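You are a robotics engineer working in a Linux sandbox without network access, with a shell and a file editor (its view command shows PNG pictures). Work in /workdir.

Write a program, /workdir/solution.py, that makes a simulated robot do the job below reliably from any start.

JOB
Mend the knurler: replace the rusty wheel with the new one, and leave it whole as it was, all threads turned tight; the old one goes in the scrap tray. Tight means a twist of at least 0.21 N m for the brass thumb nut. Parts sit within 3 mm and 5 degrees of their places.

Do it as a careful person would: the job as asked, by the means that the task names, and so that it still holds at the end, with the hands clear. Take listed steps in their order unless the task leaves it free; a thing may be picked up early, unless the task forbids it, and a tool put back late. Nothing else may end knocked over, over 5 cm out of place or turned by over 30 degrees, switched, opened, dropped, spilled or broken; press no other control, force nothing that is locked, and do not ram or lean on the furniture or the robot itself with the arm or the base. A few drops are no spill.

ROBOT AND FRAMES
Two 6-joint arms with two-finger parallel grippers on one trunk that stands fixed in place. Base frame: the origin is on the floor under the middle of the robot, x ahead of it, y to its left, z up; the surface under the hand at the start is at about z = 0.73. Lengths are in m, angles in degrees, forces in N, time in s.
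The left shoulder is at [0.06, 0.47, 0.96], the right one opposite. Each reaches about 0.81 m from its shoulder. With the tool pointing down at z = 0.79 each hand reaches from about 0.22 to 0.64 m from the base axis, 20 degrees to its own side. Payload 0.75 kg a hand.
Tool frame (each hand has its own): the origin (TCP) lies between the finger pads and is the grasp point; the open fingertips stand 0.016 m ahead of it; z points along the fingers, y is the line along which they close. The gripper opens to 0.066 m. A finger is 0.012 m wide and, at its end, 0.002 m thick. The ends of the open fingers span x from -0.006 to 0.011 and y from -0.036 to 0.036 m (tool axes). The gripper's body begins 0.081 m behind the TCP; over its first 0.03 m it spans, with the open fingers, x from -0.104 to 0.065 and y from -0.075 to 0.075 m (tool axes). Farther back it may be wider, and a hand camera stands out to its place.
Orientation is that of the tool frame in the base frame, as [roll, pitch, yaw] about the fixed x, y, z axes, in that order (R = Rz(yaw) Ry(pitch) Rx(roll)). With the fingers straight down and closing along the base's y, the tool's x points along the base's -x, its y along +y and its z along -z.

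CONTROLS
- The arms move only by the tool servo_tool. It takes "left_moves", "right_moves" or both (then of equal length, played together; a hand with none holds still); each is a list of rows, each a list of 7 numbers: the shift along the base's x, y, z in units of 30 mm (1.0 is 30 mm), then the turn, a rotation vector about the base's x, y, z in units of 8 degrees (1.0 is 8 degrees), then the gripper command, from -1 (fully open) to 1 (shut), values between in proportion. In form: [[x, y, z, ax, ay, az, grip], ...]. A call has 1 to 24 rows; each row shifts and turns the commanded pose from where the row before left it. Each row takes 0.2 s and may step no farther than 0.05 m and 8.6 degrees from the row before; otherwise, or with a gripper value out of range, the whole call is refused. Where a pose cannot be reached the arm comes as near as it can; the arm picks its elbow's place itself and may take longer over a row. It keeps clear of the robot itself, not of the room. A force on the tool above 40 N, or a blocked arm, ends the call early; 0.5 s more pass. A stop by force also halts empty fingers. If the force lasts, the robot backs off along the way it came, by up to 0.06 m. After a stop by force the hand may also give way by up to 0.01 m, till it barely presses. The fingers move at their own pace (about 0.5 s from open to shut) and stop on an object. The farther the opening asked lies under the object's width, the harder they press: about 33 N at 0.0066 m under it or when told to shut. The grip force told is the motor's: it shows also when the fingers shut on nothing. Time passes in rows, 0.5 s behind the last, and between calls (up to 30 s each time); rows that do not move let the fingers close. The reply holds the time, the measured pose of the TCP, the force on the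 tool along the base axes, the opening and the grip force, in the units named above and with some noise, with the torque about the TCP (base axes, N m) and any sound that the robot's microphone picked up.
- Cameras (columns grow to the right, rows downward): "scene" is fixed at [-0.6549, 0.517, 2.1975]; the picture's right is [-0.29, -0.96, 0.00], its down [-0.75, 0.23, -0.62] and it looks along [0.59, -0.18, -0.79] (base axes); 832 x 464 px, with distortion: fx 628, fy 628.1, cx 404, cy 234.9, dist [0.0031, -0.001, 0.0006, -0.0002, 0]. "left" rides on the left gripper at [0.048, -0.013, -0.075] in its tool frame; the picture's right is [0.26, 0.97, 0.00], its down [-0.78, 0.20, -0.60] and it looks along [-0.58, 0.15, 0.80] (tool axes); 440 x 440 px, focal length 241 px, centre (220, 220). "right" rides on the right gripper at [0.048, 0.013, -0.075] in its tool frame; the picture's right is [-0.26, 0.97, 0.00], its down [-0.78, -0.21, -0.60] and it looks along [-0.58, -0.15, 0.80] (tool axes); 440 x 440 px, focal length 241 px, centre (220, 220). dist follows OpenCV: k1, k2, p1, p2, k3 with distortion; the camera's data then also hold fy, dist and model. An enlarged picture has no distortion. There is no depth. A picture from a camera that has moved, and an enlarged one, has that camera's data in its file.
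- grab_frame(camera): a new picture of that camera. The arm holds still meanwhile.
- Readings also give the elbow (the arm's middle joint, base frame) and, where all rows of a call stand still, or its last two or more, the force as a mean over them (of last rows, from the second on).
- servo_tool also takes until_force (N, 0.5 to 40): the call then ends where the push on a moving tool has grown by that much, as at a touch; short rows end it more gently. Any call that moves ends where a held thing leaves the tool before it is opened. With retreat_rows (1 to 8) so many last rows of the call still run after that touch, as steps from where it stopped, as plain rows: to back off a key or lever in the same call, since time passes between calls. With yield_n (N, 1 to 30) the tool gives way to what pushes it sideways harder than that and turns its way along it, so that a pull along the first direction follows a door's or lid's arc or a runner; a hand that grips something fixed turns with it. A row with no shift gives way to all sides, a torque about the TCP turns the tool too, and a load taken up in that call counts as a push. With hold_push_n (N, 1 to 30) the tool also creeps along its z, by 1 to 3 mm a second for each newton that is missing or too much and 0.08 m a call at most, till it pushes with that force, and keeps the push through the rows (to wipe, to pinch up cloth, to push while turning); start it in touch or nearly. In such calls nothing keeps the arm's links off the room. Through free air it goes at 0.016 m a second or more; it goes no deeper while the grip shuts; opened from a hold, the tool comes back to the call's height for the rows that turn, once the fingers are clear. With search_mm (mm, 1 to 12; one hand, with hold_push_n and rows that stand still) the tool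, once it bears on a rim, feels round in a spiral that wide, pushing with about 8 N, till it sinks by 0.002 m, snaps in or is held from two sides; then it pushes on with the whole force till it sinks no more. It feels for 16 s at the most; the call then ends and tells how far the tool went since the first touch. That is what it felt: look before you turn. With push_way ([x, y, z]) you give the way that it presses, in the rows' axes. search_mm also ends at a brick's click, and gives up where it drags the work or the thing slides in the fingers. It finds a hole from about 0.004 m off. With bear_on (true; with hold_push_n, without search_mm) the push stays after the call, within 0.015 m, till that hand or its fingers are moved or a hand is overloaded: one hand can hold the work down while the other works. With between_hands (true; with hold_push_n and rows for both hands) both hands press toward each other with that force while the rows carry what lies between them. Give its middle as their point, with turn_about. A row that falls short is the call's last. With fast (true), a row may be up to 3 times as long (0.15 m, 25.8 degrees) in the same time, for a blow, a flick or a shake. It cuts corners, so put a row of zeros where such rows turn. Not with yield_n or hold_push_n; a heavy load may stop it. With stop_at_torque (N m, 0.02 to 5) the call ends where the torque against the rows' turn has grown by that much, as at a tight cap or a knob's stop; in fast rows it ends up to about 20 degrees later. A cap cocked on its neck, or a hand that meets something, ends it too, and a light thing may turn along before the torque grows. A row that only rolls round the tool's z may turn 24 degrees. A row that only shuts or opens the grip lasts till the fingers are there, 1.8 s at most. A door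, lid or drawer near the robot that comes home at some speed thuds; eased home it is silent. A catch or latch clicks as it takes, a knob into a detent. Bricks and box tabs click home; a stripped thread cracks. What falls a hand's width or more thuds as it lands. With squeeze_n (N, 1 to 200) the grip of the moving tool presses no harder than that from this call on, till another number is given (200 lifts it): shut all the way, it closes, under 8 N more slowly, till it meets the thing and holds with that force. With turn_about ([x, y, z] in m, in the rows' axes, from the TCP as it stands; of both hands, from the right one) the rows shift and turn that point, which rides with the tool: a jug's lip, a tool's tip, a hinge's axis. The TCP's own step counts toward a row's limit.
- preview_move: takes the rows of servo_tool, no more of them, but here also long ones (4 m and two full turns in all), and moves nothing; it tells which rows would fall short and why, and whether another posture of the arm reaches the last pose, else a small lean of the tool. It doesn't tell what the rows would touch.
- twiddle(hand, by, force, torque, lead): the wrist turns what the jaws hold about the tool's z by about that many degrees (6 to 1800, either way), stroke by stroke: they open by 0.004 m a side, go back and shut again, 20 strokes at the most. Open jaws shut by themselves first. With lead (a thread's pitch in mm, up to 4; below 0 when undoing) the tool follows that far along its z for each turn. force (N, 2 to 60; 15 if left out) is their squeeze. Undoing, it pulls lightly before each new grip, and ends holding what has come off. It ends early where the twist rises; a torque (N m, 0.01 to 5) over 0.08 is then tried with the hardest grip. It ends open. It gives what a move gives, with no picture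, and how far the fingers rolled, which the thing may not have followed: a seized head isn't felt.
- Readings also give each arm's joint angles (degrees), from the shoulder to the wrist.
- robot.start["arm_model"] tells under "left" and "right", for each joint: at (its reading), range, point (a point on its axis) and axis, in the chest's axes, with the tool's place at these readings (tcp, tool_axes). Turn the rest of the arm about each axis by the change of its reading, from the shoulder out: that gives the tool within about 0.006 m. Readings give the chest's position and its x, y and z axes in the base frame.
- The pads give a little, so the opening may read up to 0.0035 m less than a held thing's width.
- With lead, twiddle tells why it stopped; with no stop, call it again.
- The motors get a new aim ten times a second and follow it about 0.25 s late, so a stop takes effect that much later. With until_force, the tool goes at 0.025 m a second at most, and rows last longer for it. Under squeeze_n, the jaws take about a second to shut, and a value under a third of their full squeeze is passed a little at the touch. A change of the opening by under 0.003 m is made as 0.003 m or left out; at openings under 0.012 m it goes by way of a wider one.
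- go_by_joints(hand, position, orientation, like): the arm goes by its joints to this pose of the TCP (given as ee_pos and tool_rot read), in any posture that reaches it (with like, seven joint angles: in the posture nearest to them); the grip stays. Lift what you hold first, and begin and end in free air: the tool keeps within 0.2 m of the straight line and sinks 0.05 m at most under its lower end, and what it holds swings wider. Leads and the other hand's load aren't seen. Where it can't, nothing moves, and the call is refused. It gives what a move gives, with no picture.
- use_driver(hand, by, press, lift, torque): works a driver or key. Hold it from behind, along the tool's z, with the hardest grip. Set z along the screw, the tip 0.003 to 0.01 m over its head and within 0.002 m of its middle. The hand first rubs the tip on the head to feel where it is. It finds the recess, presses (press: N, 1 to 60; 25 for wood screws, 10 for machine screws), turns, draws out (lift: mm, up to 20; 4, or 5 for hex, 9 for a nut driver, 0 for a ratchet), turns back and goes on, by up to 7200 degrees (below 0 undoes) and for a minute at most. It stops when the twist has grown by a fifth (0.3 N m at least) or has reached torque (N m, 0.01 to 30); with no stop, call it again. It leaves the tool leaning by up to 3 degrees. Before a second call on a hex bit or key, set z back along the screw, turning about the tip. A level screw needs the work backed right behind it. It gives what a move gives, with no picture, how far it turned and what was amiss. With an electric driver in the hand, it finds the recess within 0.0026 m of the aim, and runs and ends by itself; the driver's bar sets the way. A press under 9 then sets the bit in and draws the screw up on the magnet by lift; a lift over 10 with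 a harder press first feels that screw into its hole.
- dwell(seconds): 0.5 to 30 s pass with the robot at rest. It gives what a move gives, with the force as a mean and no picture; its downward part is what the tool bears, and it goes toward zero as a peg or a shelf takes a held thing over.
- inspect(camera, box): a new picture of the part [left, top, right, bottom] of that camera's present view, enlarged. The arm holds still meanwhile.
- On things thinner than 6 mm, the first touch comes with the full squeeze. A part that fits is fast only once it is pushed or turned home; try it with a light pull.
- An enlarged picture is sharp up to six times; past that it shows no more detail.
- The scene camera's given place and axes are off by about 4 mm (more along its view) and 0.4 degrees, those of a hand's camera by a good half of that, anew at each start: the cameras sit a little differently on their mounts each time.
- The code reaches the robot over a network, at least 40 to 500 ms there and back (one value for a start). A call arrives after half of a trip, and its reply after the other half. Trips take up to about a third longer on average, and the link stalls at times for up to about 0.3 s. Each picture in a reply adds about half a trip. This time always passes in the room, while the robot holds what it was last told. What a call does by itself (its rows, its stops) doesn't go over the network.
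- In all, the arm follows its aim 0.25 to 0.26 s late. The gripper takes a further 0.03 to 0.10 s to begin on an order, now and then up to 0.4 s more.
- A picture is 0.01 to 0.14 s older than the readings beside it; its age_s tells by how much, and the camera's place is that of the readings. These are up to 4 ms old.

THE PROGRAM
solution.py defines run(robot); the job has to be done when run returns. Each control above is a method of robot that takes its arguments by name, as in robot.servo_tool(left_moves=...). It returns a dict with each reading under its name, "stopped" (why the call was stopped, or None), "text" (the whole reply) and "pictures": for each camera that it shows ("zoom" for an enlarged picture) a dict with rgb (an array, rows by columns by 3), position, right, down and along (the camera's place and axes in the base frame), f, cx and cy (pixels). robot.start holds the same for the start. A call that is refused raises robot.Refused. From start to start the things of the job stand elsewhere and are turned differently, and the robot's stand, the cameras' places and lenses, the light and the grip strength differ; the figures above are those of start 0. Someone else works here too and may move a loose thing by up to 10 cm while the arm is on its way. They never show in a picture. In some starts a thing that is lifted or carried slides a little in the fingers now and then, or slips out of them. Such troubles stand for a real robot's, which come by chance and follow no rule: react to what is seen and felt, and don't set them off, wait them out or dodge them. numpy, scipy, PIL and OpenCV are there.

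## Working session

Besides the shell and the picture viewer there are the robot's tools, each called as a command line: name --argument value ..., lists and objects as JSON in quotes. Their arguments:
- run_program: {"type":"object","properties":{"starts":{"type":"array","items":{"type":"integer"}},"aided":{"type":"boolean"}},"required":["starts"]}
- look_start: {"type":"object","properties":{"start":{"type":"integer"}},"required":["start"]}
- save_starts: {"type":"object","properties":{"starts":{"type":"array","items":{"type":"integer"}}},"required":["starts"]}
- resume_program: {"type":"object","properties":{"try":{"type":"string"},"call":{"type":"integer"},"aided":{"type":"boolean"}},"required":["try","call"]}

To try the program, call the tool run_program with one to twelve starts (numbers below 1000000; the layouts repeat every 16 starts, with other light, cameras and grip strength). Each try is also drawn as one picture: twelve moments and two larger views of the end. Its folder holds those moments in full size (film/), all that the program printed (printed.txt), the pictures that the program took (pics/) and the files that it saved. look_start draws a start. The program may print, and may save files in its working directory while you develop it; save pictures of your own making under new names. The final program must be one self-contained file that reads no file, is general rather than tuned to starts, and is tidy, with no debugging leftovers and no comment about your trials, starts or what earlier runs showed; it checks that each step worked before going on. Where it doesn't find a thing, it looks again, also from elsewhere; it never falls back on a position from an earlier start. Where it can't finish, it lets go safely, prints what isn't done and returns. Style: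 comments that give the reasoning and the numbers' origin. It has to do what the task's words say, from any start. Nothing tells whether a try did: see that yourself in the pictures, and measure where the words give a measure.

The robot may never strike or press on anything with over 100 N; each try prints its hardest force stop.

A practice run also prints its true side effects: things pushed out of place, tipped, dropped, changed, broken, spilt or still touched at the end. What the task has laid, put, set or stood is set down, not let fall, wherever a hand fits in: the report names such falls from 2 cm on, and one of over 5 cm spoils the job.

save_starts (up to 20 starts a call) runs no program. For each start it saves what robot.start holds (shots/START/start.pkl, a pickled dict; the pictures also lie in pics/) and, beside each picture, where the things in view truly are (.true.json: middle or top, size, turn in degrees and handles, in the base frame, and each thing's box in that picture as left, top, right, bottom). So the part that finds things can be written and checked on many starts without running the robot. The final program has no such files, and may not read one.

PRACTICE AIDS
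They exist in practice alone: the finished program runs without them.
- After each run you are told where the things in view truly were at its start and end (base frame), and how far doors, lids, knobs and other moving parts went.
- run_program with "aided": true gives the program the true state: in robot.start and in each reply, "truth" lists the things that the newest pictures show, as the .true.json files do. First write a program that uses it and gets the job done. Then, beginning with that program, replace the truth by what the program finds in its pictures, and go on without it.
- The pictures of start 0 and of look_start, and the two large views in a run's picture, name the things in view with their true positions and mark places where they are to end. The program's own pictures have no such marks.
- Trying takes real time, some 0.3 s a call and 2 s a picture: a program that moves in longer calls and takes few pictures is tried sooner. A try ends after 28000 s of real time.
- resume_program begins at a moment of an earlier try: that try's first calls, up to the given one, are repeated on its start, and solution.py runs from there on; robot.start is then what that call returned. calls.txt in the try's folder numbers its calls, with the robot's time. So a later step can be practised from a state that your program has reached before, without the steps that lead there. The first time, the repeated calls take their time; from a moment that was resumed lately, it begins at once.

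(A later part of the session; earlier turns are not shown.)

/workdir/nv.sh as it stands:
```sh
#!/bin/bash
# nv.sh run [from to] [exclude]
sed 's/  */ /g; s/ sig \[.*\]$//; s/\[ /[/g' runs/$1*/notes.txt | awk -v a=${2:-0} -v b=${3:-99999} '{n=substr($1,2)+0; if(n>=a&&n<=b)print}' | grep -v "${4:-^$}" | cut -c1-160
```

run_program --starts '[208,209,210,211,212,213,214,215,216,217,218,219]'

```text
start 208: the program ran to its end; ended at 662 s after 356 calls; force stops 0; side effects: none; picture: runs/035_start208/film.png
truly, at the start (base frame, m): new wheel middle [0.239, 0.137, 0.741], turned -37.0 degrees; yellow bridge middle [0.277, 0.256, 0.786], turned -45.0 degrees; brass thumb nut middle [0.236, 0.297, 0.799], turned -45.0 degrees; brass thumb nut middle [0.318, 0.215, 0.799], turned -45.0 degrees; rusty wheel middle [0.277, 0.256, 0.769], turned -45.0 degrees; scrap tray top [0.386, 0.087, 0.734], turned 129.0 degrees; leaflet middle [0.439, 0.491, 0.863], turned -55.0 degrees; scrap tray middle [0.386, 0.087, 0.745], turned -51.0 degrees; red plug middle [0.639, -0.009, 0.737], turned -135.0 degrees; blue plug middle [0.636, -0.063, 0.737], turned -135.0 degrees; sample box right lid wing middle [0.118, 0.669, 0.731], turned to 0.0 degrees (shut 90.0, open 0.0); black plug middle [0.692, -0.006, 0.737], turned -135.0 degrees; yellow plug middle [0.695, 0.048, 0.737], turned -135.0 degrees
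truly, at the end (base frame, m): new wheel middle [0.277, 0.256, 0.769], turned -83.0 degrees; yellow bridge middle [0.277, 0.256, 0.786], turned -45.0 degrees; brass thumb nut middle [0.236, 0.297, 0.799], turned 94.0 degrees; brass thumb nut middle [0.318, 0.215, 0.799], turned -55.0 degrees; rusty wheel middle [0.392, 0.086, 0.745], turned -45.0 degrees; scrap tray top [0.387, 0.087, 0.734], turned 129.0 degrees; leaflet middle [0.439, 0.491, 0.863], turned -55.0 degrees; sample box right lid wing middle [0.118, 0.669, 0.731], turned to 0.0 degrees (shut 90.0, open 0.0); scrap tray middle [0.387, 0.087, 0.745], turned -51.0 degrees
truly, parts that move: sample box right lid wing turns from 90 (shut) to 0 (open) degrees: 0 at the start, 0 to 0 on the way, 0 at the end; sample box lid turns from 90 (shut) to 0 (open) degrees: 0 at the start, 0 to 0 on the way, 0 at the end; sample box back wall turns from 90 (shut) to 0 (open) degrees: -0 at the start, -0 to -0 on the way, -0 at the end; sample box lid flap turns from 90 (shut) to 0 (open) degrees: 0 at the start, 0 to 0 on the way, 0 at the end
Trying again: the left hand was stopped: stopped in row 11 (left hand): the held thing left the tool; the commanded pose is now the measured one
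Trying again: the spot is no longer free

start 209: the program ran to its end; ended at 534 s after 291 calls; force stops 0; side effects: none; picture: runs/035_start209/film.png
truly, at the start (base frame, m): new wheel middle [0.286, 0.094, 0.741], turned -63.0 degrees; yellow bridge middle [0.377, 0.035, 0.786], turned -90.0 degrees; brass thumb nut middle [0.377, 0.093, 0.799], turned -90.0 degrees; brass thumb nut middle [0.377, -0.023, 0.799], turned -90.0 degrees; rusty wheel middle [0.377, 0.035, 0.769], turned -90.0 degrees; scrap tray top [0.359, -0.128, 0.734], turned 77.0 degrees; scrap tray middle [0.359, -0.128, 0.745], turned -103.0 degrees; stirrers middle [0.262, 0.34, 0.738], turned -6.0 degrees; red plug middle [0.445, -0.408, 0.737], turned 180.0 degrees; blue plug middle [0.405, -0.444, 0.737], turned 180.0 degrees; black lids middle [0.387, 0.34, 0.738], turned -90.0 degrees; leaflet middle [0.672, 0.069, 0.863], turned -71.0 degrees; yellow plug middle [0.525, -0.408, 0.737], turned 180.0 degrees; black plug middle [0.485, -0.444, 0.737], turned 180.0 degrees
truly, at the end (base frame, m): new wheel middle [0.377, 0.035, 0.769], turned -63.0 degrees; yellow bridge middle [0.377, 0.035, 0.786], turned -90.0 degrees; brass thumb nut middle [0.377, 0.093, 0.799], turned -116.0 degrees; brass thumb nut middle [0.377, -0.023, 0.799], turned -53.0 degrees; rusty wheel middle [0.359, -0.126, 0.745], turned -77.0 degrees; scrap tray top [0.359, -0.128, 0.734], turned 77.0 degrees; stirrers middle [0.262, 0.34, 0.738], turned -6.0 degrees; sample box right front ear middle [0.256, 0.43, 0.731], turned to -0.0 degrees (shut 90.0, open 0.0); sample box right side middle [0.358, 0.43, 0.731], turned to 0.0 degrees (shut 90.0, open 0.0); black lids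 middle [0.387, 0.34, 0.738], turned -90.0 degrees; blue plug middle [0.405, -0.444, 0.737], turned 180.0 degrees; sample box front wall middle [0.258, 0.55, 0.731], turned to -0.0 degrees (shut 90.0, open 0.0); sample box wall top middle [0.231, 0.55, 0.731], turned to -0.0 degrees (shut 90.0, open 0.0); red plug middle [0.445, -0.408, 0.737], turned 180.0 degrees; sample box inner wall middle [0.205, 0.55, 0.731], turned to 0.0 degrees (shut 90.0, open 0.0); sample box middle [0.358, 0.55, 0.731], turned -90.0 degrees
truly, parts that move: sample box right front ear turns from 90 (shut) to 0 (open) degrees: -0 at the start, -0 to -0 on the way, -0 at the end; sample box right side turns from 90 (shut) to 0 (open) degrees: 0 at the start, 0 to 0 on the way, 0 at the end; sample box front wall turns from 90 (shut) to 0 (open) degrees: -0 at the start, -0 to -0 on the way, -0 at the end; sample box wall top turns from 90 (shut) to 0 (open) degrees: -0 at the start, -0 to -0 on the way, -0 at the end; sample box inner wall turns from 90 (shut) to 0 (open) degrees: 0 at the start, 0 to 0 on the way, 0 at the end; sample box right back ear turns from 90 (shut) to 0 (open) degrees: 0 at the start, 0 to 0 on the way, 0 at the end; sample box right lid wing turns from 90 (shut) to 0 (open) degrees: 0 at the start, 0 to 0 on the way, 0 at the end; sample box back wall turns from 90 (shut) to 0 (open) degrees: -0 at the start, -0 to -0 on the way, -0 at the end

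start 210: the program ran to its end; ended at 663 s after 315 calls; force stops 0; side effects: none; picture: runs/035_start210/film.png
truly, at the start (base frame, m): new wheel middle [0.418, 0.199, 0.741], turned 180.0 degrees; yellow bridge middle [0.427, 0.035, 0.786], turned -90.0 degrees; brass thumb nut middle [0.427, 0.093, 0.799], turned -90.0 degrees; brass thumb nut middle [0.427, -0.023, 0.799], turned -90.0 degrees; rusty wheel middle [0.427, 0.035, 0.769], turned -90.0 degrees; scrap tray top [0.348, -0.128, 0.734], turned -168.0 degrees; scrap tray middle [0.348, -0.128, 0.745], turned 12.0 degrees; stirrers middle [0.312, 0.34, 0.738], turned -6.0 degrees
truly, at the end (base frame, m): new wheel middle [0.427, 0.035, 0.769], turned 163.0 degrees; yellow bridge middle [0.427, 0.035, 0.786], turned -90.0 degrees; brass thumb nut middle [0.427, 0.093, 0.799], turned -123.0 degrees; brass thumb nut middle [0.427, -0.023, 0.799], turned -41.0 degrees; rusty wheel middle [0.347, -0.128, 0.745], turned -136.0 degrees; scrap tray top [0.348, -0.127, 0.734], turned -168.0 degrees; stirrers middle [0.312, 0.34, 0.738], turned -6.0 degrees; sample box right front ear middle [0.306, 0.43, 0.731], turned to -0.0 degrees (shut 90.0, open 0.0); sample box right side middle [0.408, 0.43, 0.731], turned to 0.0 degrees (shut 90.0, open 0.0); sample box inner wall middle [0.255, 0.55, 0.731], turned to 0.0 degrees (shut 90.0, open 0.0); sample box wall top middle [0.281, 0.55, 0.731], turned to -0.0 degrees (shut 90.0, open 0.0); sample box front wall middle [0.308, 0.55, 0.731], turned to -0.0 degrees (shut 90.0, open 0.0); black lids middle [0.437, 0.34, 0.738], turned -90.0 degrees; blue plug middle [0.455, -0.444, 0.737], turned 180.0 degrees; sample box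 middle [0.408, 0.55, 0.731], turned -90.0 degrees; red plug middle [0.495, -0.408, 0.737], turned 180.0 degrees
truly, parts that move: sample box right front ear turns from 90 (shut) to 0 (open) degrees: -0 at the start, -0 to -0 on the way, -0 at the end; sample box right side turns from 90 (shut) to 0 (open) degrees: 0 at the start, 0 to 0 on the way, 0 at the end; sample box inner wall turns from 90 (shut) to 0 (open) degrees: 0 at the start, 0 to 0 on the way, 0 at the end; sample box wall top turns from 90 (shut) to 0 (open) degrees: -0 at the start, -0 to -0 on the way, -0 at the end; sample box front wall turns from 90 (shut) to 0 (open) degrees: -0 at the start, -0 to -0 on the way, -0 at the end; sample box right back ear turns from 90 (shut) to 0 (open) degrees: 0 at the start, 0 to 0 on the way, 0 at the end; sample box right lid wing turns from 90 (shut) to 0 (open) degrees: 0 at the start, 0 to 0 on the way, 0 at the end

start 211: the program ran to its end; ended at 599 s after 314 calls; force stops 0; side effects: none; picture: runs/035_start211/film.png
truly, at the start (base frame, m): new wheel middle [0.357, 0.152, 0.741], turned -170.0 degrees; yellow bridge middle [0.377, -0.065, 0.786], turned -90.0 degrees; brass thumb nut middle [0.377, -0.007, 0.799], turned -90.0 degrees; brass thumb nut middle [0.377, -0.123, 0.799], turned -90.0 degrees; rusty wheel middle [0.377, -0.065, 0.769], turned -90.0 degrees; scrap tray top [0.378, -0.241, 0.734], turned 76.0 degrees; black lids middle [0.387, 0.24, 0.738], turned -90.0 degrees; stirrers middle [0.262, 0.24, 0.738], turned -6.0 degrees; scrap tray middle [0.378, -0.241, 0.745], turned -104.0 degrees; sample box right side middle [0.358, 0.33, 0.731], turned to 0.0 degrees (shut 90.0, open 0.0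); leaflet middle [0.628, -0.066, 0.863], turned -87.0 degrees; sample box right front ear middle [0.256, 0.33, 0.731], turned to -0.0 degrees (shut 90.0, open 0.0); sample box right back ear middle [0.458, 0.33, 0.731], turned to 0.0 degrees (shut 90.0, open 0.0); red plug middle [0.445, -0.508, 0.737], turned 180.0 degrees; yellow plug middle [0.525, -0.508, 0.737], turned 180.0 degrees; blue plug middle [0.405, -0.544, 0.737], turned 180.0 degrees
truly, at the end (base frame, m): new wheel middle [0.377, -0.065, 0.769], turned 177.0 degrees; yellow bridge middle [0.377, -0.065, 0.786], turned -90.0 degrees; brass thumb nut middle [0.377, -0.007, 0.799], turned -68.0 degrees; brass thumb nut middle [0.377, -0.123, 0.799], turned -55.0 degrees; rusty wheel middle [0.376, -0.241, 0.745], turned -59.0 degrees; scrap tray top [0.378, -0.241, 0.734], turned 76.0 degrees; sample box front wall middle [0.258, 0.45, 0.731], turned to -0.0 degrees (shut 90.0, open 0.0); sample box wall top middle [0.231, 0.45, 0.731], turned to -0.0 degrees (shut 90.0, open 0.0); sample box right front ear middle [0.256, 0.33, 0.731], turned to -0.0 degrees (shut 90.0, open 0.0); sample box inner wall middle [0.205, 0.45, 0.731], turned to 0.0 degrees (shut 90.0, open 0.0); sample box middle [0.358, 0.45, 0.731], turned -90.0 degrees; sample box right side middle [0.358, 0.33, 0.731], turned to 0.0 degrees (shut 90.0, open 0.0); stirrers middle [0.262, 0.24, 0.738], turned -6.0 degrees; sample box left front ear middle [0.256, 0.57, 0.731], turned to -0.0 degrees (shut 90.0, open 0.0); scrap tray middle [0.378, -0.241, 0.745], turned -104.0 degrees; sample box left side middle [0.358, 0.57, 0.731], turned to 0.0 degrees (shut 90.0, open 0.0)
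truly, parts that move: sample box right side turns from 90 (shut) to 0 (open) degrees: 0 at the start, 0 to 0 on the way, 0 at the end; sample box right front ear turns from 90 (shut) to 0 (open) degrees: -0 at the start, -0 to -0 on the way, -0 at the end; sample box right back ear turns from 90 (shut) to 0 (open) degrees: 0 at the start, 0 to 0 on the way, 0 at the end; sample box front wall turns from 90 (shut) to 0 (open) degrees: -0 at the start, -0 to -0 on the way, -0 at the end; sample box wall top turns from 90 (shut) to 0 (open) degrees: -0 at the start, -0 to -0 on the way, -0 at the end; sample box inner wall turns from 90 (shut) to 0 (open) degrees: 0 at the start, 0 to 0 on the way, 0 at the end; sample box left front ear turns from 90 (shut) to 0 (open) degrees: -0 at the start, -0 to -0 on the way, -0 at the end; sample box left side turns from 90 (shut) to 0 (open) degrees: 0 at the start, 0 to 0 on the way, 0 at the end
Trying again: the bridge no longer lies as it did

start 212: the program ran to its end; ended at 640 s after 309 calls; force stops 0; side effects: none; picture: runs/035_start212/film.png
truly, at the start (base frame, m): new wheel middle [0.367, 0.176, 0.741], turned -91.0 degrees; yellow bridge middle [0.377, -0.015, 0.786], turned -90.0 degrees; brass thumb nut middle [0.377, 0.043, 0.799], turned -90.0 degrees; brass thumb nut middle [0.377, -0.073, 0.799], turned -90.0 degrees; rusty wheel middle [0.377, -0.015, 0.769], turned -90.0 degrees; scrap tray top [0.338, -0.191, 0.734], turned 60.0 degrees; black lids middle [0.387, 0.29, 0.738], turned -90.0 degrees; stirrers middle [0.262, 0.29, 0.738], turned -6.0 degrees; scrap tray middle [0.338, -0.191, 0.745], turned -120.0 degrees; sample box right side middle [0.358, 0.38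, 0.731], turned to 0.0 degrees (shut 90.0, open 0.0); sample box right front ear middle [0.256, 0.38, 0.731], turned to -0.0 degrees (shut 90.0, open 0.0); leaflet middle [0.625, 0.0, 0.863], turned -94.0 degrees; sample box right back ear middle [0.458, 0.38, 0.731], turned to 0.0 degrees (shut 90.0, open 0.0); sample box right lid wing middle [0.556, 0.39, 0.731], turned to 0.0 degrees (shut 90.0, open 0.0); sample box middle [0.358, 0.5, 0.731], turned -90.0 degrees
truly, at the end (base frame, m): new wheel middle [0.377, -0.015, 0.769], turned -106.0 degrees; yellow bridge middle [0.377, -0.014, 0.786], turned -90.0 degrees; brass thumb nut middle [0.377, 0.043, 0.799], turned -119.0 degrees; brass thumb nut middle [0.377, -0.073, 0.799], turned -54.0 degrees; rusty wheel middle [0.338, -0.193, 0.745], turned -89.0 degrees; scrap tray top [0.338, -0.191, 0.734], turned 60.0 degrees; sample box right front ear middle [0.256, 0.38, 0.731], turned to -0.0 degrees (shut 90.0, open 0.0); stirrers middle [0.262, 0.29, 0.738], turned -6.0 degrees; sample box right side middle [0.358, 0.38, 0.731], turned to 0.0 degrees (shut 90.0, open 0.0); sample box front wall middle [0.258, 0.5, 0.731], turned to -0.0 degrees (shut 90.0, open 0.0); sample box wall top middle [0.231, 0.5, 0.731], turned to -0.0 degrees (shut 90.0, open 0.0); sample box inner wall middle [0.205, 0.5, 0.731], turned to 0.0 degrees (shut 90.0, open 0.0); sample box middle [0.358, 0.5, 0.731], turned -90.0 degrees; black lids middle [0.387, 0.29, 0.738], turned -90.0 degrees; blue plug middle [0.405, -0.494, 0.737], turned 180.0 degrees; red plug middle [0.445, -0.458, 0.737], turned 180.0 degrees
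truly, parts that move: sample box right side turns from 90 (shut) to 0 (open) degrees: 0 at the start, 0 to 0 on the way, 0 at the end; sample box right front ear turns from 90 (shut) to 0 (open) degrees: -0 at the start, -0 to -0 on the way, -0 at the end; sample box right back ear turns from 90 (shut) to 0 (open) degrees: 0 at the start, 0 to 0 on the way, 0 at the end; sample box right lid wing turns from 90 (shut) to 0 (open) degrees: 0 at the start, 0 to 0 on the way, 0 at the end; sample box front wall turns from 90 (shut) to 0 (open) degrees: -0 at the start, -0 to -0 on the way, -0 at the end; sample box wall top turns from 90 (shut) to 0 (open) degrees: -0 at the start, -0 to -0 on the way, -0 at the end; sample box inner wall turns from 90 (shut) to 0 (open) degrees: 0 at the start, 0 to 0 on the way, 0 at the end

start 213: the program ran to its end; ended at 639 s after 350 calls; force stops 1, the hardest at 40 N; side effects: none; picture: runs/035_start213/film.png
truly, at the start (base frame, m): new wheel middle [0.383, 0.004, 0.741], turned -108.0 degrees; yellow bridge middle [0.419, 0.115, 0.786], turned -45.0 degrees; brass thumb nut middle [0.378, 0.156, 0.799], turned -45.0 degrees; brass thumb nut middle [0.46, 0.074, 0.799], turned -45.0 degrees; rusty wheel middle [0.419, 0.115, 0.769], turned -45.0 degrees; scrap tray top [0.546, -0.032, 0.734], turned 126.0 degrees; leaflet middle [0.628, 0.3, 0.863], turned -49.0 degrees; scrap tray middle [0.546, -0.032, 0.745], turned -54.0 degrees; sample box right lid wing middle [0.259, 0.528, 0.731], turned to 0.0 degrees (shut 90.0, open 0.0)
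truly, at the end (base frame, m): new wheel middle [0.418, 0.115, 0.769], turned -94.0 degrees; yellow bridge middle [0.419, 0.114, 0.786], turned -45.0 degrees; brass thumb nut middle [0.378, 0.156, 0.799], turned 50.0 degrees; brass thumb nut middle [0.46, 0.074, 0.799], turned -36.0 degrees; rusty wheel middle [0.559, -0.029, 0.745], turned -165.0 degrees; scrap tray top [0.546, -0.032, 0.734], turned 126.0 degrees; leaflet middle [0.628, 0.3, 0.863], turned -49.0 degrees; leaflet middle [0.342, 0.766, 0.863], turned -45.0 degrees
truly, parts that move: sample box right lid wing turns from 90 (shut) to 0 (open) degrees: 0 at the start, 0 to 0 on the way, 0 at the end; sample box right side turns from 90 (shut) to 0 (open) degrees: 0 at the start, 0 to 0 on the way, 0 at the end; sample box right back ear turns from 90 (shut) to 0 (open) degrees: 0 at the start, 0 to 0 on the way, 0 at the end
Trying again: the left hand was stopped: stopped in row 6 (left hand): the held thing left the tool; the commanded pose is now the measured one
Trying again: something is under the rusty wheel
Trying again: the right hand was stopped: stopped (right hand): the force on the tool passed its limit at 40 N (the readings are from after the stop); the commanded pose is now the measured one
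Trying again: the left hand was stopped: stopped in row 4 (left hand): the held thing left the tool; the commanded pose is now the measured one
Trying again: a thumb nut no longer lies as it did

start 214: the program ran to its end; ended at 703 s after 353 calls; force stops 0; side effects: none; picture: runs/035_start214/film.png
truly, at the start (base frame, m): new wheel middle [0.376, 0.114, 0.741], turned -60.0 degrees; yellow bridge middle [0.377, -0.015, 0.786], turned -90.0 degrees; brass thumb nut middle [0.377, 0.043, 0.799], turned -90.0 degrees; brass thumb nut middle [0.377, -0.073, 0.799], turned -90.0 degrees; rusty wheel middle [0.377, -0.015, 0.769], turned -90.0 degrees; scrap tray top [0.388, -0.178, 0.734], turned 106.0 degrees; scrap tray middle [0.388, -0.178, 0.745], turned -74.0 degrees; black lids middle [0.387, 0.29, 0.738], turned -90.0 degrees; stirrers middle [0.262, 0.29, 0.738], turned -6.0 degrees; red plug middle [0.445, -0.458, 0.737], turned 180.0 degrees; blue plug middle [0.405, -0.494, 0.737], turned 180.0 degrees; sample box right side middle [0.358, 0.38, 0.731], turned to 0.0 degrees (shut 90.0, open 0.0); yellow plug middle [0.525, -0.458, 0.737], turned 180.0 degrees; sample box right front ear middle [0.256, 0.38, 0.731], turned to -0.0 degrees (shut 90.0, open 0.0); black plug middle [0.485, -0.494, 0.737], turned 180.0 degrees; leaflet middle [0.668, -0.019, 0.863], turned -87.0 degrees
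truly, at the end (base frame, m): new wheel middle [0.377, -0.015, 0.769], turned -79.0 degrees; yellow bridge middle [0.377, -0.015, 0.786], turned -90.0 degrees; brass thumb nut middle [0.377, 0.043, 0.799], turned -120.0 degrees; brass thumb nut middle [0.377, -0.073, 0.799], turned -54.0 degrees; rusty wheel middle [0.388, -0.178, 0.745], turned -43.0 degrees; scrap tray top [0.388, -0.178, 0.734], turned 106.0 degrees; sample box right front ear middle [0.256, 0.38, 0.731], turned to -0.0 degrees (shut 90.0, open 0.0); stirrers middle [0.262, 0.29, 0.738], turned -6.0 degrees; sample box right side middle [0.358, 0.38, 0.731], turned to 0.0 degrees (shut 90.0, open 0.0); sample box front wall middle [0.258, 0.5, 0.731], turned to -0.0 degrees (shut 90.0, open 0.0); sample box wall top middle [0.231, 0.5, 0.731], turned to -0.0 degrees (shut 90.0, open 0.0); sample box inner wall middle [0.205, 0.5, 0.731], turned to 0.0 degrees (shut 90.0, open 0.0); sample box middle [0.358, 0.5, 0.731], turned -90.0 degrees; black lids middle [0.387, 0.29, 0.738], turned -90.0 degrees; blue plug middle [0.405, -0.494, 0.737], turned 180.0 degrees; red plug middle [0.445, -0.458, 0.737], turned 180.0 degrees
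truly, parts that move: sample box right side turns from 90 (shut) to 0 (open) degrees: 0 at the start, 0 to 0 on the way, 0 at the end; sample box right front ear turns from 90 (shut) to 0 (open) degrees: -0 at the start, -0 to -0 on the way, -0 at the end; sample box front wall turns from 90 (shut) to 0 (open) degrees: -0 at the start, -0 to -0 on the way, -0 at the end; sample box wall top turns from 90 (shut) to 0 (open) degrees: -0 at the start, -0 to -0 on the way, -0 at the end; sample box inner wall turns from 90 (shut) to 0 (open) degrees: 0 at the start, 0 to 0 on the way, 0 at the end; sample box right back ear turns from 90 (shut) to 0 (open) degrees: 0 at the start, 0 to 0 on the way, 0 at the end; sample box right lid wing turns from 90 (shut) to 0 (open) degrees: 0 at the start, 0 to 0 on the way, 0 at the end; sample box back wall turns from 90 (shut) to 0 (open) degrees: -0 at the start, -0 to -0 on the way, -0 at the end
Trying again: the new wheel no longer lies as it did
Trying again: the right hand was stopped: stopped in row 7 (right hand): the held thing left the tool; the commanded pose is now the measured one
Trying again: the right hand was stopped: stopped in row 4 (right hand): the held thing left the tool; the commanded pose is now the measured one

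start 215: the program ran to its end; ended at 652 s after 333 calls; force stops 0; side effects: none; picture: runs/035_start215/film.png
truly, at the start (base frame, m): new wheel middle [0.324, -0.062, 0.741], turned 52.0 degrees; yellow bridge middle [0.477, -0.115, 0.786], turned -90.0 degrees; brass thumb nut middle [0.477, -0.057, 0.799], turned -90.0 degrees; brass thumb nut middle [0.477, -0.173, 0.799], turned -90.0 degrees; rusty wheel middle [0.477, -0.115, 0.769], turned -90.0 degrees; scrap tray top [0.482, -0.286, 0.734], turned 91.0 degrees; stirrers middle [0.362, 0.19, 0.738], turned -6.0 degrees; black lids middle [0.487, 0.19, 0.738], turned -90.0 degrees; scrap tray middle [0.482, -0.286, 0.745], turned -89.0 degrees; sample box right front ear middle [0.356, 0.28, 0.731], turned to -0.0 degrees (shut 90.0, open 0.0); sample box right side middle [0.458, 0.28, 0.731], turned to 0.0 degrees (shut 90.0, open 0.0); red plug middle [0.545, -0.558, 0.737], turned 180.0 degrees; sample box right back ear middle [0.558, 0.28, 0.731], turned to 0.0 degrees (shut 90.0, open 0.0); blue plug middle [0.505, -0.594, 0.737], turned 180.0 degrees; leaflet middle [0.706, -0.048, 0.863], turned -90.0 degrees; sample box front wall middle [0.358, 0.4, 0.731], turned to -0.0 degrees (shut 90.0, open 0.0)
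truly, at the end (base frame, m): new wheel middle [0.477, -0.115, 0.769], turned 36.0 degrees; yellow bridge middle [0.477, -0.115, 0.786], turned -90.0 degrees; brass thumb nut middle [0.477, -0.057, 0.799], turned -99.0 degrees; brass thumb nut middle [0.477, -0.173, 0.799], turned -26.0 degrees; rusty wheel middle [0.483, -0.285, 0.745], turned -46.0 degrees; scrap tray top [0.483, -0.285, 0.734], turned 91.0 degrees; sample box inner wall middle [0.305, 0.4, 0.731], turned to 0.0 degrees (shut 90.0, open 0.0); sample box wall top middle [0.331, 0.4, 0.731], turned to -0.0 degrees (shut 90.0, open 0.0); sample box front wall middle [0.358, 0.4, 0.731], turned to -0.0 degrees (shut 90.0, open 0.0); sample box left front ear middle [0.356, 0.52, 0.731], turned to -0.0 degrees (shut 90.0, open 0.0); sample box right front ear middle [0.356, 0.28, 0.731], turned to -0.0 degrees (shut 90.0, open 0.0); sample box middle [0.458, 0.4, 0.731], turned -90.0 degrees; white lids middle [0.367, 0.61, 0.738], turned -90.0 degrees; sample box left side middle [0.458, 0.52, 0.731], turned to 0.0 degrees (shut 90.0, open 0.0); stirrers middle [0.362, 0.19, 0.738], turned -6.0 degrees; sample box right side middle [0.458, 0.28, 0.731], turned to 0.0 degrees (shut 90.0, open 0.0)
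truly, parts that move: sample box right front ear turns from 90 (shut) to 0 (open) degrees: -0 at the start, -0 to -0 on the way, -0 at the end; sample box right side turns from 90 (shut) to 0 (open) degrees: 0 at the start, 0 to 0 on the way, 0 at the end; sample box right back ear turns from 90 (shut) to 0 (open) degrees: 0 at the start, 0 to 0 on the way, 0 at the end; sample box front wall turns from 90 (shut) to 0 (open) degrees: -0 at the start, -0 to -0 on the way, -0 at the end; sample box inner wall turns from 90 (shut) to 0 (open) degrees: 0 at the start, 0 to 0 on the way, 0 at the end; sample box wall top turns from 90 (shut) to 0 (open) degrees: -0 at the start, -0 to -0 on the way, -0 at the end; sample box left front ear turns from 90 (shut) to 0 (open) degrees: -0 at the start, -0 to -0 on the way, -0 at the end; sample box left side turns from 90 (shut) to 0 (open) degrees: 0 at the start, 0 to 0 on the way, 0 at the end
Trying again: the new wheel no longer lies as it did

start 216: the program ran to its end; ended at 633 s after 293 calls; force stops 0; side effects: none; picture: runs/035_start216/film.png
truly, at the start (base frame, m): new wheel middle [0.267, 0.181, 0.741], turned -37.0 degrees; yellow bridge middle [0.377, 0.085, 0.786], turned -90.0 degrees; brass thumb nut middle [0.377, 0.143, 0.799], turned -90.0 degrees; brass thumb nut middle [0.377, 0.027, 0.799], turned -90.0 degrees; rusty wheel middle [0.377, 0.085, 0.769], turned -90.0 degrees; scrap tray top [0.32, -0.097, 0.734], turned 71.0 degrees; scrap tray middle [0.32, -0.097, 0.745], turned -109.0 degrees; black lids middle [0.387, 0.39, 0.738], turned -90.0 degrees; sample box right back ear middle [0.458, 0.48, 0.731], turned to 0.0 degrees (shut 90.0, open 0.0); sample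 box right side middle [0.358, 0.48, 0.731], turned to 0.0 degrees (shut 90.0, open 0.0); sample box right lid wing middle [0.556, 0.49, 0.731], turned to 0.0 degrees (shut 90.0, open 0.0); stirrers middle [0.262, 0.39, 0.738], turned -6.0 degrees; red plug middle [0.445, -0.358, 0.737], turned 180.0 degrees; leaflet middle [0.618, 0.122, 0.863], turned -100.0 degrees; sample box back wall middle [0.458, 0.6, 0.731], turned to -0.0 degrees (shut 90.0, open 0.0); sample box right front ear middle [0.256, 0.48, 0.731], turned to -0.0 degrees (shut 90.0, open 0.0)
truly, at the end (base frame, m): new wheel middle [0.377, 0.085, 0.769], turned 8.0 degrees; yellow bridge middle [0.377, 0.085, 0.786], turned -90.0 degrees; brass thumb nut middle [0.377, 0.143, 0.799], turned -131.0 degrees; brass thumb nut middle [0.377, 0.027, 0.799], turned -176.0 degrees; rusty wheel middle [0.322, -0.102, 0.745], turned -136.0 degrees; scrap tray top [0.32, -0.097, 0.734], turned 71.0 degrees; stirrers middle [0.262, 0.39, 0.738], turned -6.0 degrees; sample box right front ear middle [0.256, 0.48, 0.731], turned to -0.0 degrees (shut 90.0, open 0.0); black lids middle [0.387, 0.39, 0.738], turned -90.0 degrees; sample box right side middle [0.358, 0.48, 0.731], turned to 0.0 degrees (shut 90.0, open 0.0); blue plug middle [0.405, -0.394, 0.737], turned 180.0 degrees; red plug middle [0.445, -0.358, 0.737], turned 180.0 degrees; sample box front wall middle [0.258, 0.6, 0.731], turned to -0.0 degrees (shut 90.0, open 0.0); sample box right back ear middle [0.458, 0.48, 0.731], turned to 0.0 degrees (shut 90.0, open 0.0); sample box wall top middle [0.231, 0.6, 0.731], turned to -0.0 degrees (shut 90.0, open 0.0); black plug middle [0.485, -0.394, 0.737], turned 180.0 degrees
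truly, parts that move: sample box right back ear turns from 90 (shut) to 0 (open) degrees: 0 at the start, 0 to 0 on the way, 0 at the end; sample box right side turns from 90 (shut) to 0 (open) degrees: 0 at the start, 0 to 0 on the way, 0 at the end; sample box right lid wing turns from 90 (shut) to 0 (open) degrees: 0 at the start, 0 to 0 on the way, 0 at the end; sample box back wall turns from 90 (shut) to 0 (open) degrees: -0 at the start, -0 to -0 on the way, -0 at the end; sample box right front ear turns from 90 (shut) to 0 (open) degrees: -0 at the start, -0 to -0 on the way, -0 at the end; sample box front wall turns from 90 (shut) to 0 (open) degrees: -0 at the start, -0 to -0 on the way, -0 at the end; sample box wall top turns from 90 (shut) to 0 (open) degrees: -0 at the start, -0 to -0 on the way, -0 at the end; sample box inner wall turns from 90 (shut) to 0 (open) degrees: 0 at the start, 0 to 0 on the way, 0 at the end

start 217: the program ran to its end; ended at 571 s after 310 calls; force stops 0; side effects: none; picture: runs/035_start217/film.png
truly, at the start (base frame, m): new wheel middle [0.312, 0.103, 0.741], turned -13.0 degrees; yellow bridge middle [0.377, -0.015, 0.786], turned -90.0 degrees; brass thumb nut middle [0.377, 0.043, 0.799], turned -90.0 degrees; brass thumb nut middle [0.377, -0.073, 0.799], turned -90.0 degrees; rusty wheel middle [0.377, -0.015, 0.769], turned -90.0 degrees; scrap tray top [0.401, -0.185, 0.734], turned 65.0 degrees; scrap tray middle [0.401, -0.185, 0.745], turned -115.0 degrees; leaflet middle [0.624, 0.013, 0.863], turned -90.0 degrees; stirrers middle [0.262, 0.29, 0.738], turned -6.0 degrees; black lids middle [0.387, 0.29, 0.738], turned -90.0 degrees; sample box right front ear middle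 [0.256, 0.38, 0.731], turned to -0.0 degrees (shut 90.0, open 0.0); red plug middle [0.445, -0.458, 0.737], turned 180.0 degrees; sample box right side middle [0.358, 0.38, 0.731], turned to 0.0 degrees (shut 90.0, open 0.0)
truly, at the end (base frame, m): new wheel middle [0.377, -0.015, 0.769], turned -12.0 degrees; yellow bridge middle [0.377, -0.015, 0.786], turned -90.0 degrees; brass thumb nut middle [0.377, 0.043, 0.799], turned -125.0 degrees; brass thumb nut middle [0.377, -0.073, 0.799], turned -55.0 degrees; rusty wheel middle [0.402, -0.185, 0.745], turned -90.0 degrees; scrap tray top [0.401, -0.185, 0.734], turned 65.0 degrees; sample box right front ear middle [0.256, 0.38, 0.731], turned to -0.0 degrees (shut 90.0, open 0.0); sample box right side middle [0.358, 0.38, 0.731], turned to 0.0 degrees (shut 90.0, open 0.0); sample box front wall middle [0.258, 0.5, 0.731], turned to -0.0 degrees (shut 90.0, open 0.0); stirrers middle [0.262, 0.29, 0.738], turned -6.0 degrees; sample box wall top middle [0.231, 0.5, 0.731], turned to -0.0 degrees (shut 90.0, open 0.0); sample box inner wall middle [0.205, 0.5, 0.731], turned to 0.0 degrees (shut 90.0, open 0.0); sample box middle [0.358, 0.5, 0.731], turned -90.0 degrees; black lids middle [0.387, 0.29, 0.738], turned -90.0 degrees; blue plug middle [0.405, -0.494, 0.737], turned 180.0 degrees; red plug middle [0.445, -0.458, 0.737], turned 180.0 degrees
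truly, parts that move: sample box right front ear turns from 90 (shut) to 0 (open) degrees: -0 at the start, -0 to -0 on the way, -0 at the end; sample box right side turns from 90 (shut) to 0 (open) degrees: 0 at the start, 0 to 0 on the way, 0 at the end; sample box front wall turns from 90 (shut) to 0 (open) degrees: -0 at the start, -0 to -0 on the way, -0 at the end; sample box wall top turns from 90 (shut) to 0 (open) degrees: -0 at the start, -0 to -0 on the way, -0 at the end; sample box inner wall turns from 90 (shut) to 0 (open) degrees: 0 at the start, 0 to 0 on the way, 0 at the end; sample box right back ear turns from 90 (shut) to 0 (open) degrees: 0 at the start, 0 to 0 on the way, 0 at the end; sample box back wall turns from 90 (shut) to 0 (open) degrees: -0 at the start, -0 to -0 on the way, -0 at the end; sample box right lid wing turns from 90 (shut) to 0 (open) degrees: 0 at the start, 0 to 0 on the way, 0 at the end
Trying again: a thumb nut no longer lies as it did

start 218: the program ran to its end; ended at 759 s after 459 calls; force stops 2, the hardest at 40 N; side effects: none; picture: runs/035_start218/film.png
truly, at the start (base frame, m): new wheel middle [0.361, 0.036, 0.741], turned 169.0 degrees; yellow bridge middle [0.477, 0.085, 0.786], turned -90.0 degrees; brass thumb nut middle [0.477, 0.143, 0.799], turned -90.0 degrees; brass thumb nut middle [0.477, 0.027, 0.799], turned -90.0 degrees; rusty wheel middle [0.477, 0.085, 0.769], turned -90.0 degrees; scrap tray top [0.515, -0.063, 0.734], turned 107.0 degrees; scrap tray middle [0.515, -0.063, 0.745], turned -73.0 degrees; stirrers middle [0.362, 0.39, 0.738], turned -6.0 degrees; black lids middle [0.487, 0.39, 0.738], turned -90.0 degrees; red plug middle [0.545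, -0.358, 0.737], turned 180.0 degrees; blue plug middle [0.505, -0.394, 0.737], turned 180.0 degrees; sample box right front ear middle [0.356, 0.48, 0.731], turned to -0.0 degrees (shut 90.0, open 0.0)
truly, at the end (base frame, m): new wheel middle [0.477, 0.085, 0.769], turned -145.0 degrees; yellow bridge middle [0.477, 0.085, 0.786], turned -90.0 degrees; brass thumb nut middle [0.477, 0.143, 0.799], turned -145.0 degrees; brass thumb nut middle [0.477, 0.027, 0.799], turned -94.0 degrees; rusty wheel middle [0.513, -0.045, 0.745], turned -152.0 degrees; scrap tray top [0.515, -0.063, 0.734], turned 107.0 degrees; stirrers middle [0.362, 0.39, 0.738], turned -6.0 degrees; sample box right front ear middle [0.356, 0.48, 0.731], turned to -0.0 degrees (shut 90.0, open 0.0); sample box right side middle [0.458, 0.48, 0.731], turned to 0.0 degrees (shut 90.0, open 0.0); black lids middle [0.487, 0.39, 0.738], turned -90.0 degrees; sample box inner wall middle [0.305, 0.6, 0.731], turned to 0.0 degrees (shut 90.0, open 0.0); sample box front wall middle [0.358, 0.6, 0.731], turned to -0.0 degrees (shut 90.0, open 0.0); blue plug middle [0.505, -0.394, 0.737], turned 180.0 degrees; sample box middle [0.458, 0.6, 0.731], turned -90.0 degrees; red plug middle [0.545, -0.358, 0.737], turned 180.0 degrees; sample box right back ear middle [0.558, 0.48, 0.731], turned to 0.0 degrees (shut 90.0, open 0.0)
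truly, parts that move: sample box right front ear turns from 90 (shut) to 0 (open) degrees: -0 at the start, -0 to -0 on the way, -0 at the end; sample box right side turns from 90 (shut) to 0 (open) degrees: 0 at the start, 0 to 0 on the way, 0 at the end; sample box inner wall turns from 90 (shut) to 0 (open) degrees: 0 at the start, 0 to 0 on the way, 0 at the end; sample box wall top turns from 90 (shut) to 0 (open) degrees: -0 at the start, -0 to -0 on the way, -0 at the end; sample box front wall turns from 90 (shut) to 0 (open) degrees: -0 at the start, -0 to -0 on the way, -0 at the end; sample box right back ear turns from 90 (shut) to 0 (open) degrees: 0 at the start, 0 to 0 on the way, 0 at the end; sample box right lid wing turns from 90 (shut) to 0 (open) degrees: 0 at the start, 0 to 0 on the way, 0 at the end; sample box back wall turns from 90 (shut) to 0 (open) degrees: -0 at the start, -0 to -0 on the way, -0 at the end
Trying again: the left hand was stopped: stopped in row 7 (left hand): the held thing left the tool; the commanded pose is now the measured one
Trying again: the left hand was stopped: stopped in row 2 (left hand): the force on the tool passed its limit at 40 N (the readings are from after the stop); the commanded pose is now the measured one
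Trying again: the rusty wheel no longer lies as it did
Trying again: the rusty wheel sits askew in the fingers
Trying again: the left hand was stopped: stopped in row 2 (left hand): the force on the tool passed its limit at 40 N (the readings are from after the stop); the commanded pose is now the measured one

start 219: the program ran to its end; ended at 570 s after 310 calls; force stops 0; side effects: none; picture: runs/035_start219/film.png
truly, at the start (base frame, m): new wheel middle [0.339, 0.124, 0.741], turned -129.0 degrees; yellow bridge middle [0.377, -0.015, 0.786], turned -90.0 degrees; brass thumb nut middle [0.377, 0.043, 0.799], turned -90.0 degrees; brass thumb nut middle [0.377, -0.073, 0.799], turned -90.0 degrees; rusty wheel middle [0.377, -0.015, 0.769], turned -90.0 degrees; scrap tray top [0.463, -0.171, 0.734], turned 70.0 degrees; stirrers middle [0.262, 0.29, 0.738], turned -6.0 degrees; scrap tray middle [0.463, -0.171, 0.745], turned -110.0 degrees; black lids middle [0.387, 0.29, 0.738], turned -90.0 degrees
truly, at the end (base frame, m): new wheel middle [0.377, -0.015, 0.769], turned -144.0 degrees; yellow bridge middle [0.377, -0.015, 0.786], turned -90.0 degrees; brass thumb nut middle [0.377, 0.043, 0.799], turned -120.0 degrees; brass thumb nut middle [0.377, -0.073, 0.799], turned -51.0 degrees; rusty wheel middle [0.461, -0.172, 0.745], turned -44.0 degrees; scrap tray top [0.464, -0.171, 0.734], turned 70.0 degrees; sample box right front ear middle [0.256, 0.38, 0.731], turned to -0.0 degrees (shut 90.0, open 0.0); stirrers middle [0.262, 0.29, 0.738], turned -6.0 degrees; sample box right side middle [0.358, 0.38, 0.731], turned to 0.0 degrees (shut 90.0, open 0.0); sample box front wall middle [0.258, 0.5, 0.731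], turned to -0.0 degrees (shut 90.0, open 0.0); sample box wall top middle [0.231, 0.5, 0.731], turned to -0.0 degrees (shut 90.0, open 0.0); sample box inner wall middle [0.205, 0.5, 0.731], turned to 0.0 degrees (shut 90.0, open 0.0); sample box middle [0.358, 0.5, 0.731], turned -90.0 degrees; black lids middle [0.387, 0.29, 0.738], turned -90.0 degrees; blue plug middle [0.405, -0.494, 0.737], turned 180.0 degrees; red plug middle [0.445, -0.458, 0.737], turned 180.0 degrees
truly, parts that move: sample box right front ear turns from 90 (shut) to 0 (open) degrees: -0 at the start, -0 to -0 on the way, -0 at the end; sample box right side turns from 90 (shut) to 0 (open) degrees: 0 at the start, 0 to 0 on the way, 0 at the end; sample box front wall turns from 90 (shut) to 0 (open) degrees: -0 at the start, -0 to -0 on the way, -0 at the end; sample box wall top turns from 90 (shut) to 0 (open) degrees: -0 at the start, -0 to -0 on the way, -0 at the end; sample box inner wall turns from 90 (shut) to 0 (open) degrees: 0 at the start, 0 to 0 on the way, 0 at the end; sample box back wall turns from 90 (shut) to 0 (open) degrees: -0 at the start, -0 to -0 on the way, -0 at the end; sample box left side turns from 90 (shut) to 0 (open) degrees: 0 at the start, 0 to 0 on the way, 0 at the end; sample box right back ear turns from 90 (shut) to 0 (open) degrees: 0 at the start, 0 to 0 on the way, 0 at the end
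```

```bash
cd /workdir && grep -c "wrung 0.3 " runs/035*/notes.txt | tr '\n' ' '; echo; grep -h "wrung" runs/035*/notes.txt | awk '{printf "%s:%s ",$3,$4}'; echo; for s in 213 218; do echo == $s; ./nv.sh 035_start$s 0 999 "regrip\|stroke" | awk '/rusty/{f=1} /the new wheel.*lean/{if(f)exit} f' | cut -c1-130; done
```

```text
runs/035_start208/notes.txt:2 runs/035_start209/notes.txt:2 runs/035_start210/notes.txt:2 runs/035_start211/notes.txt:2 runs/035_start212/notes.txt:1 runs/035_start213/notes.txt:2 runs/035_start214/notes.txt:2 runs/035_start215/notes.txt:2 runs/035_start216/notes.txt:2 runs/035_start217/notes.txt:2 runs/035_start218/notes.txt:2 runs/035_start219/notes.txt:2 
0.3:-20.61 0.3:-15.88 0.3:-24.66 0.3:-4.948 0.3:-5.871 0.3:-18.51 0.3:-7.373 0.3:-16.13 0.3:-20.35 0.23:-7.381 0.3:-0.9582 0.3:-2.249 0.3:-19.96 0.3:-10.07 0.3:-4.473 0.3:-4.835 0.3:-8.436 0.3:-8.39 0.3:-22.72 0.3:-19.65 0.3:-17.08 0.3:-18.91 0.3:-24.03 0.3:-15.65 
== 213
[113] leg the rusty wheel left 0.5062 lean 0 False take -45 put [-69.02 -158.07 0. ] -90
[115] fix left False True 0.8107 309 err [-0.01 -0.14 0.47 -0.78 0.61 0.47]
[120] grip the rusty wheel left 0.0477 [1.39 0. -2.39 0. -0.47 0. ] 32.9
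[121] lifted 0.0477 [1.59 0.37 5.43 -0.7 -0.96 0.04] [0.8, -0.7, -6.7]
[124] held the rusty wheel 0.5629 59 [-1.22 0.27 -0.88 -0.22 -1.76 -0.01]
[126] press 4 {} None [-2.3, 4.7, 4.4] 0.0477
[126] down the rusty wheel [-2.34 2.47 0.58 -0.13 -0.11 -0.34]
[129] leg the rusty wheel right 19.07 lean 24 True take 90 put [192.09 -13.78 5.46] 75
[132] balance right 709 [1.02 1. 1.04]
[134] calibrate right 0.9565 [-1.39 1.79 -0.64 0.01 0.06 -0.06]
[135] fix right True True 0.8261 204 err [2.05 -6.75 -1.84 -1.06 -0.82 -0.07]
[135] leg the rusty wheel right 19.44 lean 24 True take 90 put [192.09 -13.78 5.46] 75
[138] check the rusty wheel RustyWheel 0.7615 87 [0.8 -12.14 10.08 0.26 -1.31 0.64]
[140] check the rusty wheel RustyWheel 0.6724 80 [-0.11 -1.46 0.9 -0.06 0. -0.1 ]
[143] grip the rusty wheel right 0.0462 [-0.31 0. -0.7 0. -0.55 0. ] 32.9
[144] lifted 0.0462 [0.14 3.22 7.24 0.96 -0.18 -0.07] [0.8, 1.6, -6.3]
[146] check the scrap tray Tray 0.7347 98 [7.45 -3.09 2.17 0.04 -0.12 -0.27]
[147] held the rusty wheel 0.6772 72 [1.96 0.7 4.19 0.86 -0.27 -0.37]
[149] press 4 {} None [-24.8, -19.3, 4.9] 0.0462
[149] down the rusty wheel [12.34 11.92 88.4 3.31 -4.33 0.47]
[149] SETBACK something is under the rusty wheel
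[150] SETBACK the right hand was stopped: stopped (right hand): the force on the tool passed its limit at 40 N (the readings are f
[152] leg the rusty wheel right 10.46 lean 23.19 True take None put [199.58 -10.81 7.64] 15
[155] check the scrap tray Tray 0.8696 87 [-4.5 -3.65 -3.46 -0.02 0.01 0.14]
[156] held the rusty wheel 0.5858 57 [-5.06 -0.7 -1.16 0.11 -1.22 -0.05]
[158] press 4 {} None [-6.3, -6.6, 3.8] 0.0446
[158] down the rusty wheel [0.57 0.12 3.03 0.36 -0.52 -0.19]
== 218
[158] leg the rusty wheel left 1.139 lean 0 False take -45 put [-217.92 -163.73 -0. ] -30
[160] fix left False True 0.7863 204 err [-5.15 -0.96 -2.52 -0.54 -4.29 -5.58]
[165] grip the rusty wheel left 0.046 [0.24 0. -0.49 0. -0.27 0. ] 33.1
[166] lifted 0.046 [1.91 -0.61 11.02 -1.77 -0.18 0.45] [1.4, -1.1, -5.7]
[170] held the rusty wheel 0.5046 49 [-1.29 0.16 -0.54 0.02 -2.34 0. ]
[172] press 4 {} None [-2.0, 1.6, 8.7] 0.046
[172] down the rusty wheel [-3.35 -0.97 0.94 0.09 -0.15 0.23]
[175] leg the rusty wheel left 27.89 lean 35 True take -15 put [147.22 37.86 3.47] -60
[178] check the rusty wheel RustyWheel 0.1041 16 [7.91 5.55 0.49 0.11 -0.16 -0.02]
[178] SETBACK the rusty wheel no longer lies as it did
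[182] fix left True False 0 0 err [-5.15 -0.96 -2.52 -0.54 -4.29 -5.58]
[183] check the rusty wheel RustyWheel 0.6532 76 [1.23 2.21 5.46 10.55 -11.14 -1.46]
[183] leg the rusty wheel left 0.5453 lean 0 False take 45 put [-128.02 -194.03 -0. ] -45
[186] check the rusty wheel RustyWheel 0.5269 68 [1.76 -2.15 0.27 -0.05 0.01 -0.54]
[190] grip the rusty wheel left 0.0477 [-1.73 0. -1.58 0. -14.21 0. ] 32.7
[191] lifted 0.0477 [-1.46 0.11 -0.78 -0.37 1.14 -0.21] [1.1, 1.2, -6.7]
[191] SETBACK the rusty wheel sits askew in the fingers
[191] leg the rusty wheel left 0.02621 lean 14.21 False take None put [-128.02 -194.03 -0. ] -45
[194] held the rusty wheel 0.3662 40 [2.03 -0.45 2.9 0.01 3.39 0. ]
[196] press 4 {} None [-0.2, -0.5, 5.8] 0.0477
[196] down the rusty wheel [-0.33 0.87 10.3 0.23 0.13 -0.22]
[199] leg the rusty wheel right 20.12 lean 40 True take 90 put [147.22 37.86 3.47] 105
[203] check the rusty wheel RustyWheel 0.6831 83 [6.5 -11.27 8.54 0.07 0.09 3.19]
[205] check the rusty wheel RustyWheel 0.7401 87 [1.34 -1.36 -0.12 0.01 -0.06 -0.01]
[210] grip the rusty wheel right 0.0462 [1.33 -0. 0.07 0. -0.24 0. ] 32.7
[211] lifted 0.0462 [3.92 7.25 25.04 2.76 -1.08 -0.49] [0.4, 0.4, -7.0]
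[214] check the scrap tray Tray 0.8868 120 [10.13 -3.17 1.31 0.14 -0.16 -0.92]
[215] held the rusty wheel 0.3644 53 [0.25 -0.27 3.85 0.12 0.91 -0.1 ]
[217] press 4 {} None [-9.6, -5.8, 3.9] 0.0462
[217] down the rusty wheel [-1.42 7.29 4.76 0.44 0.15 0.68]
```

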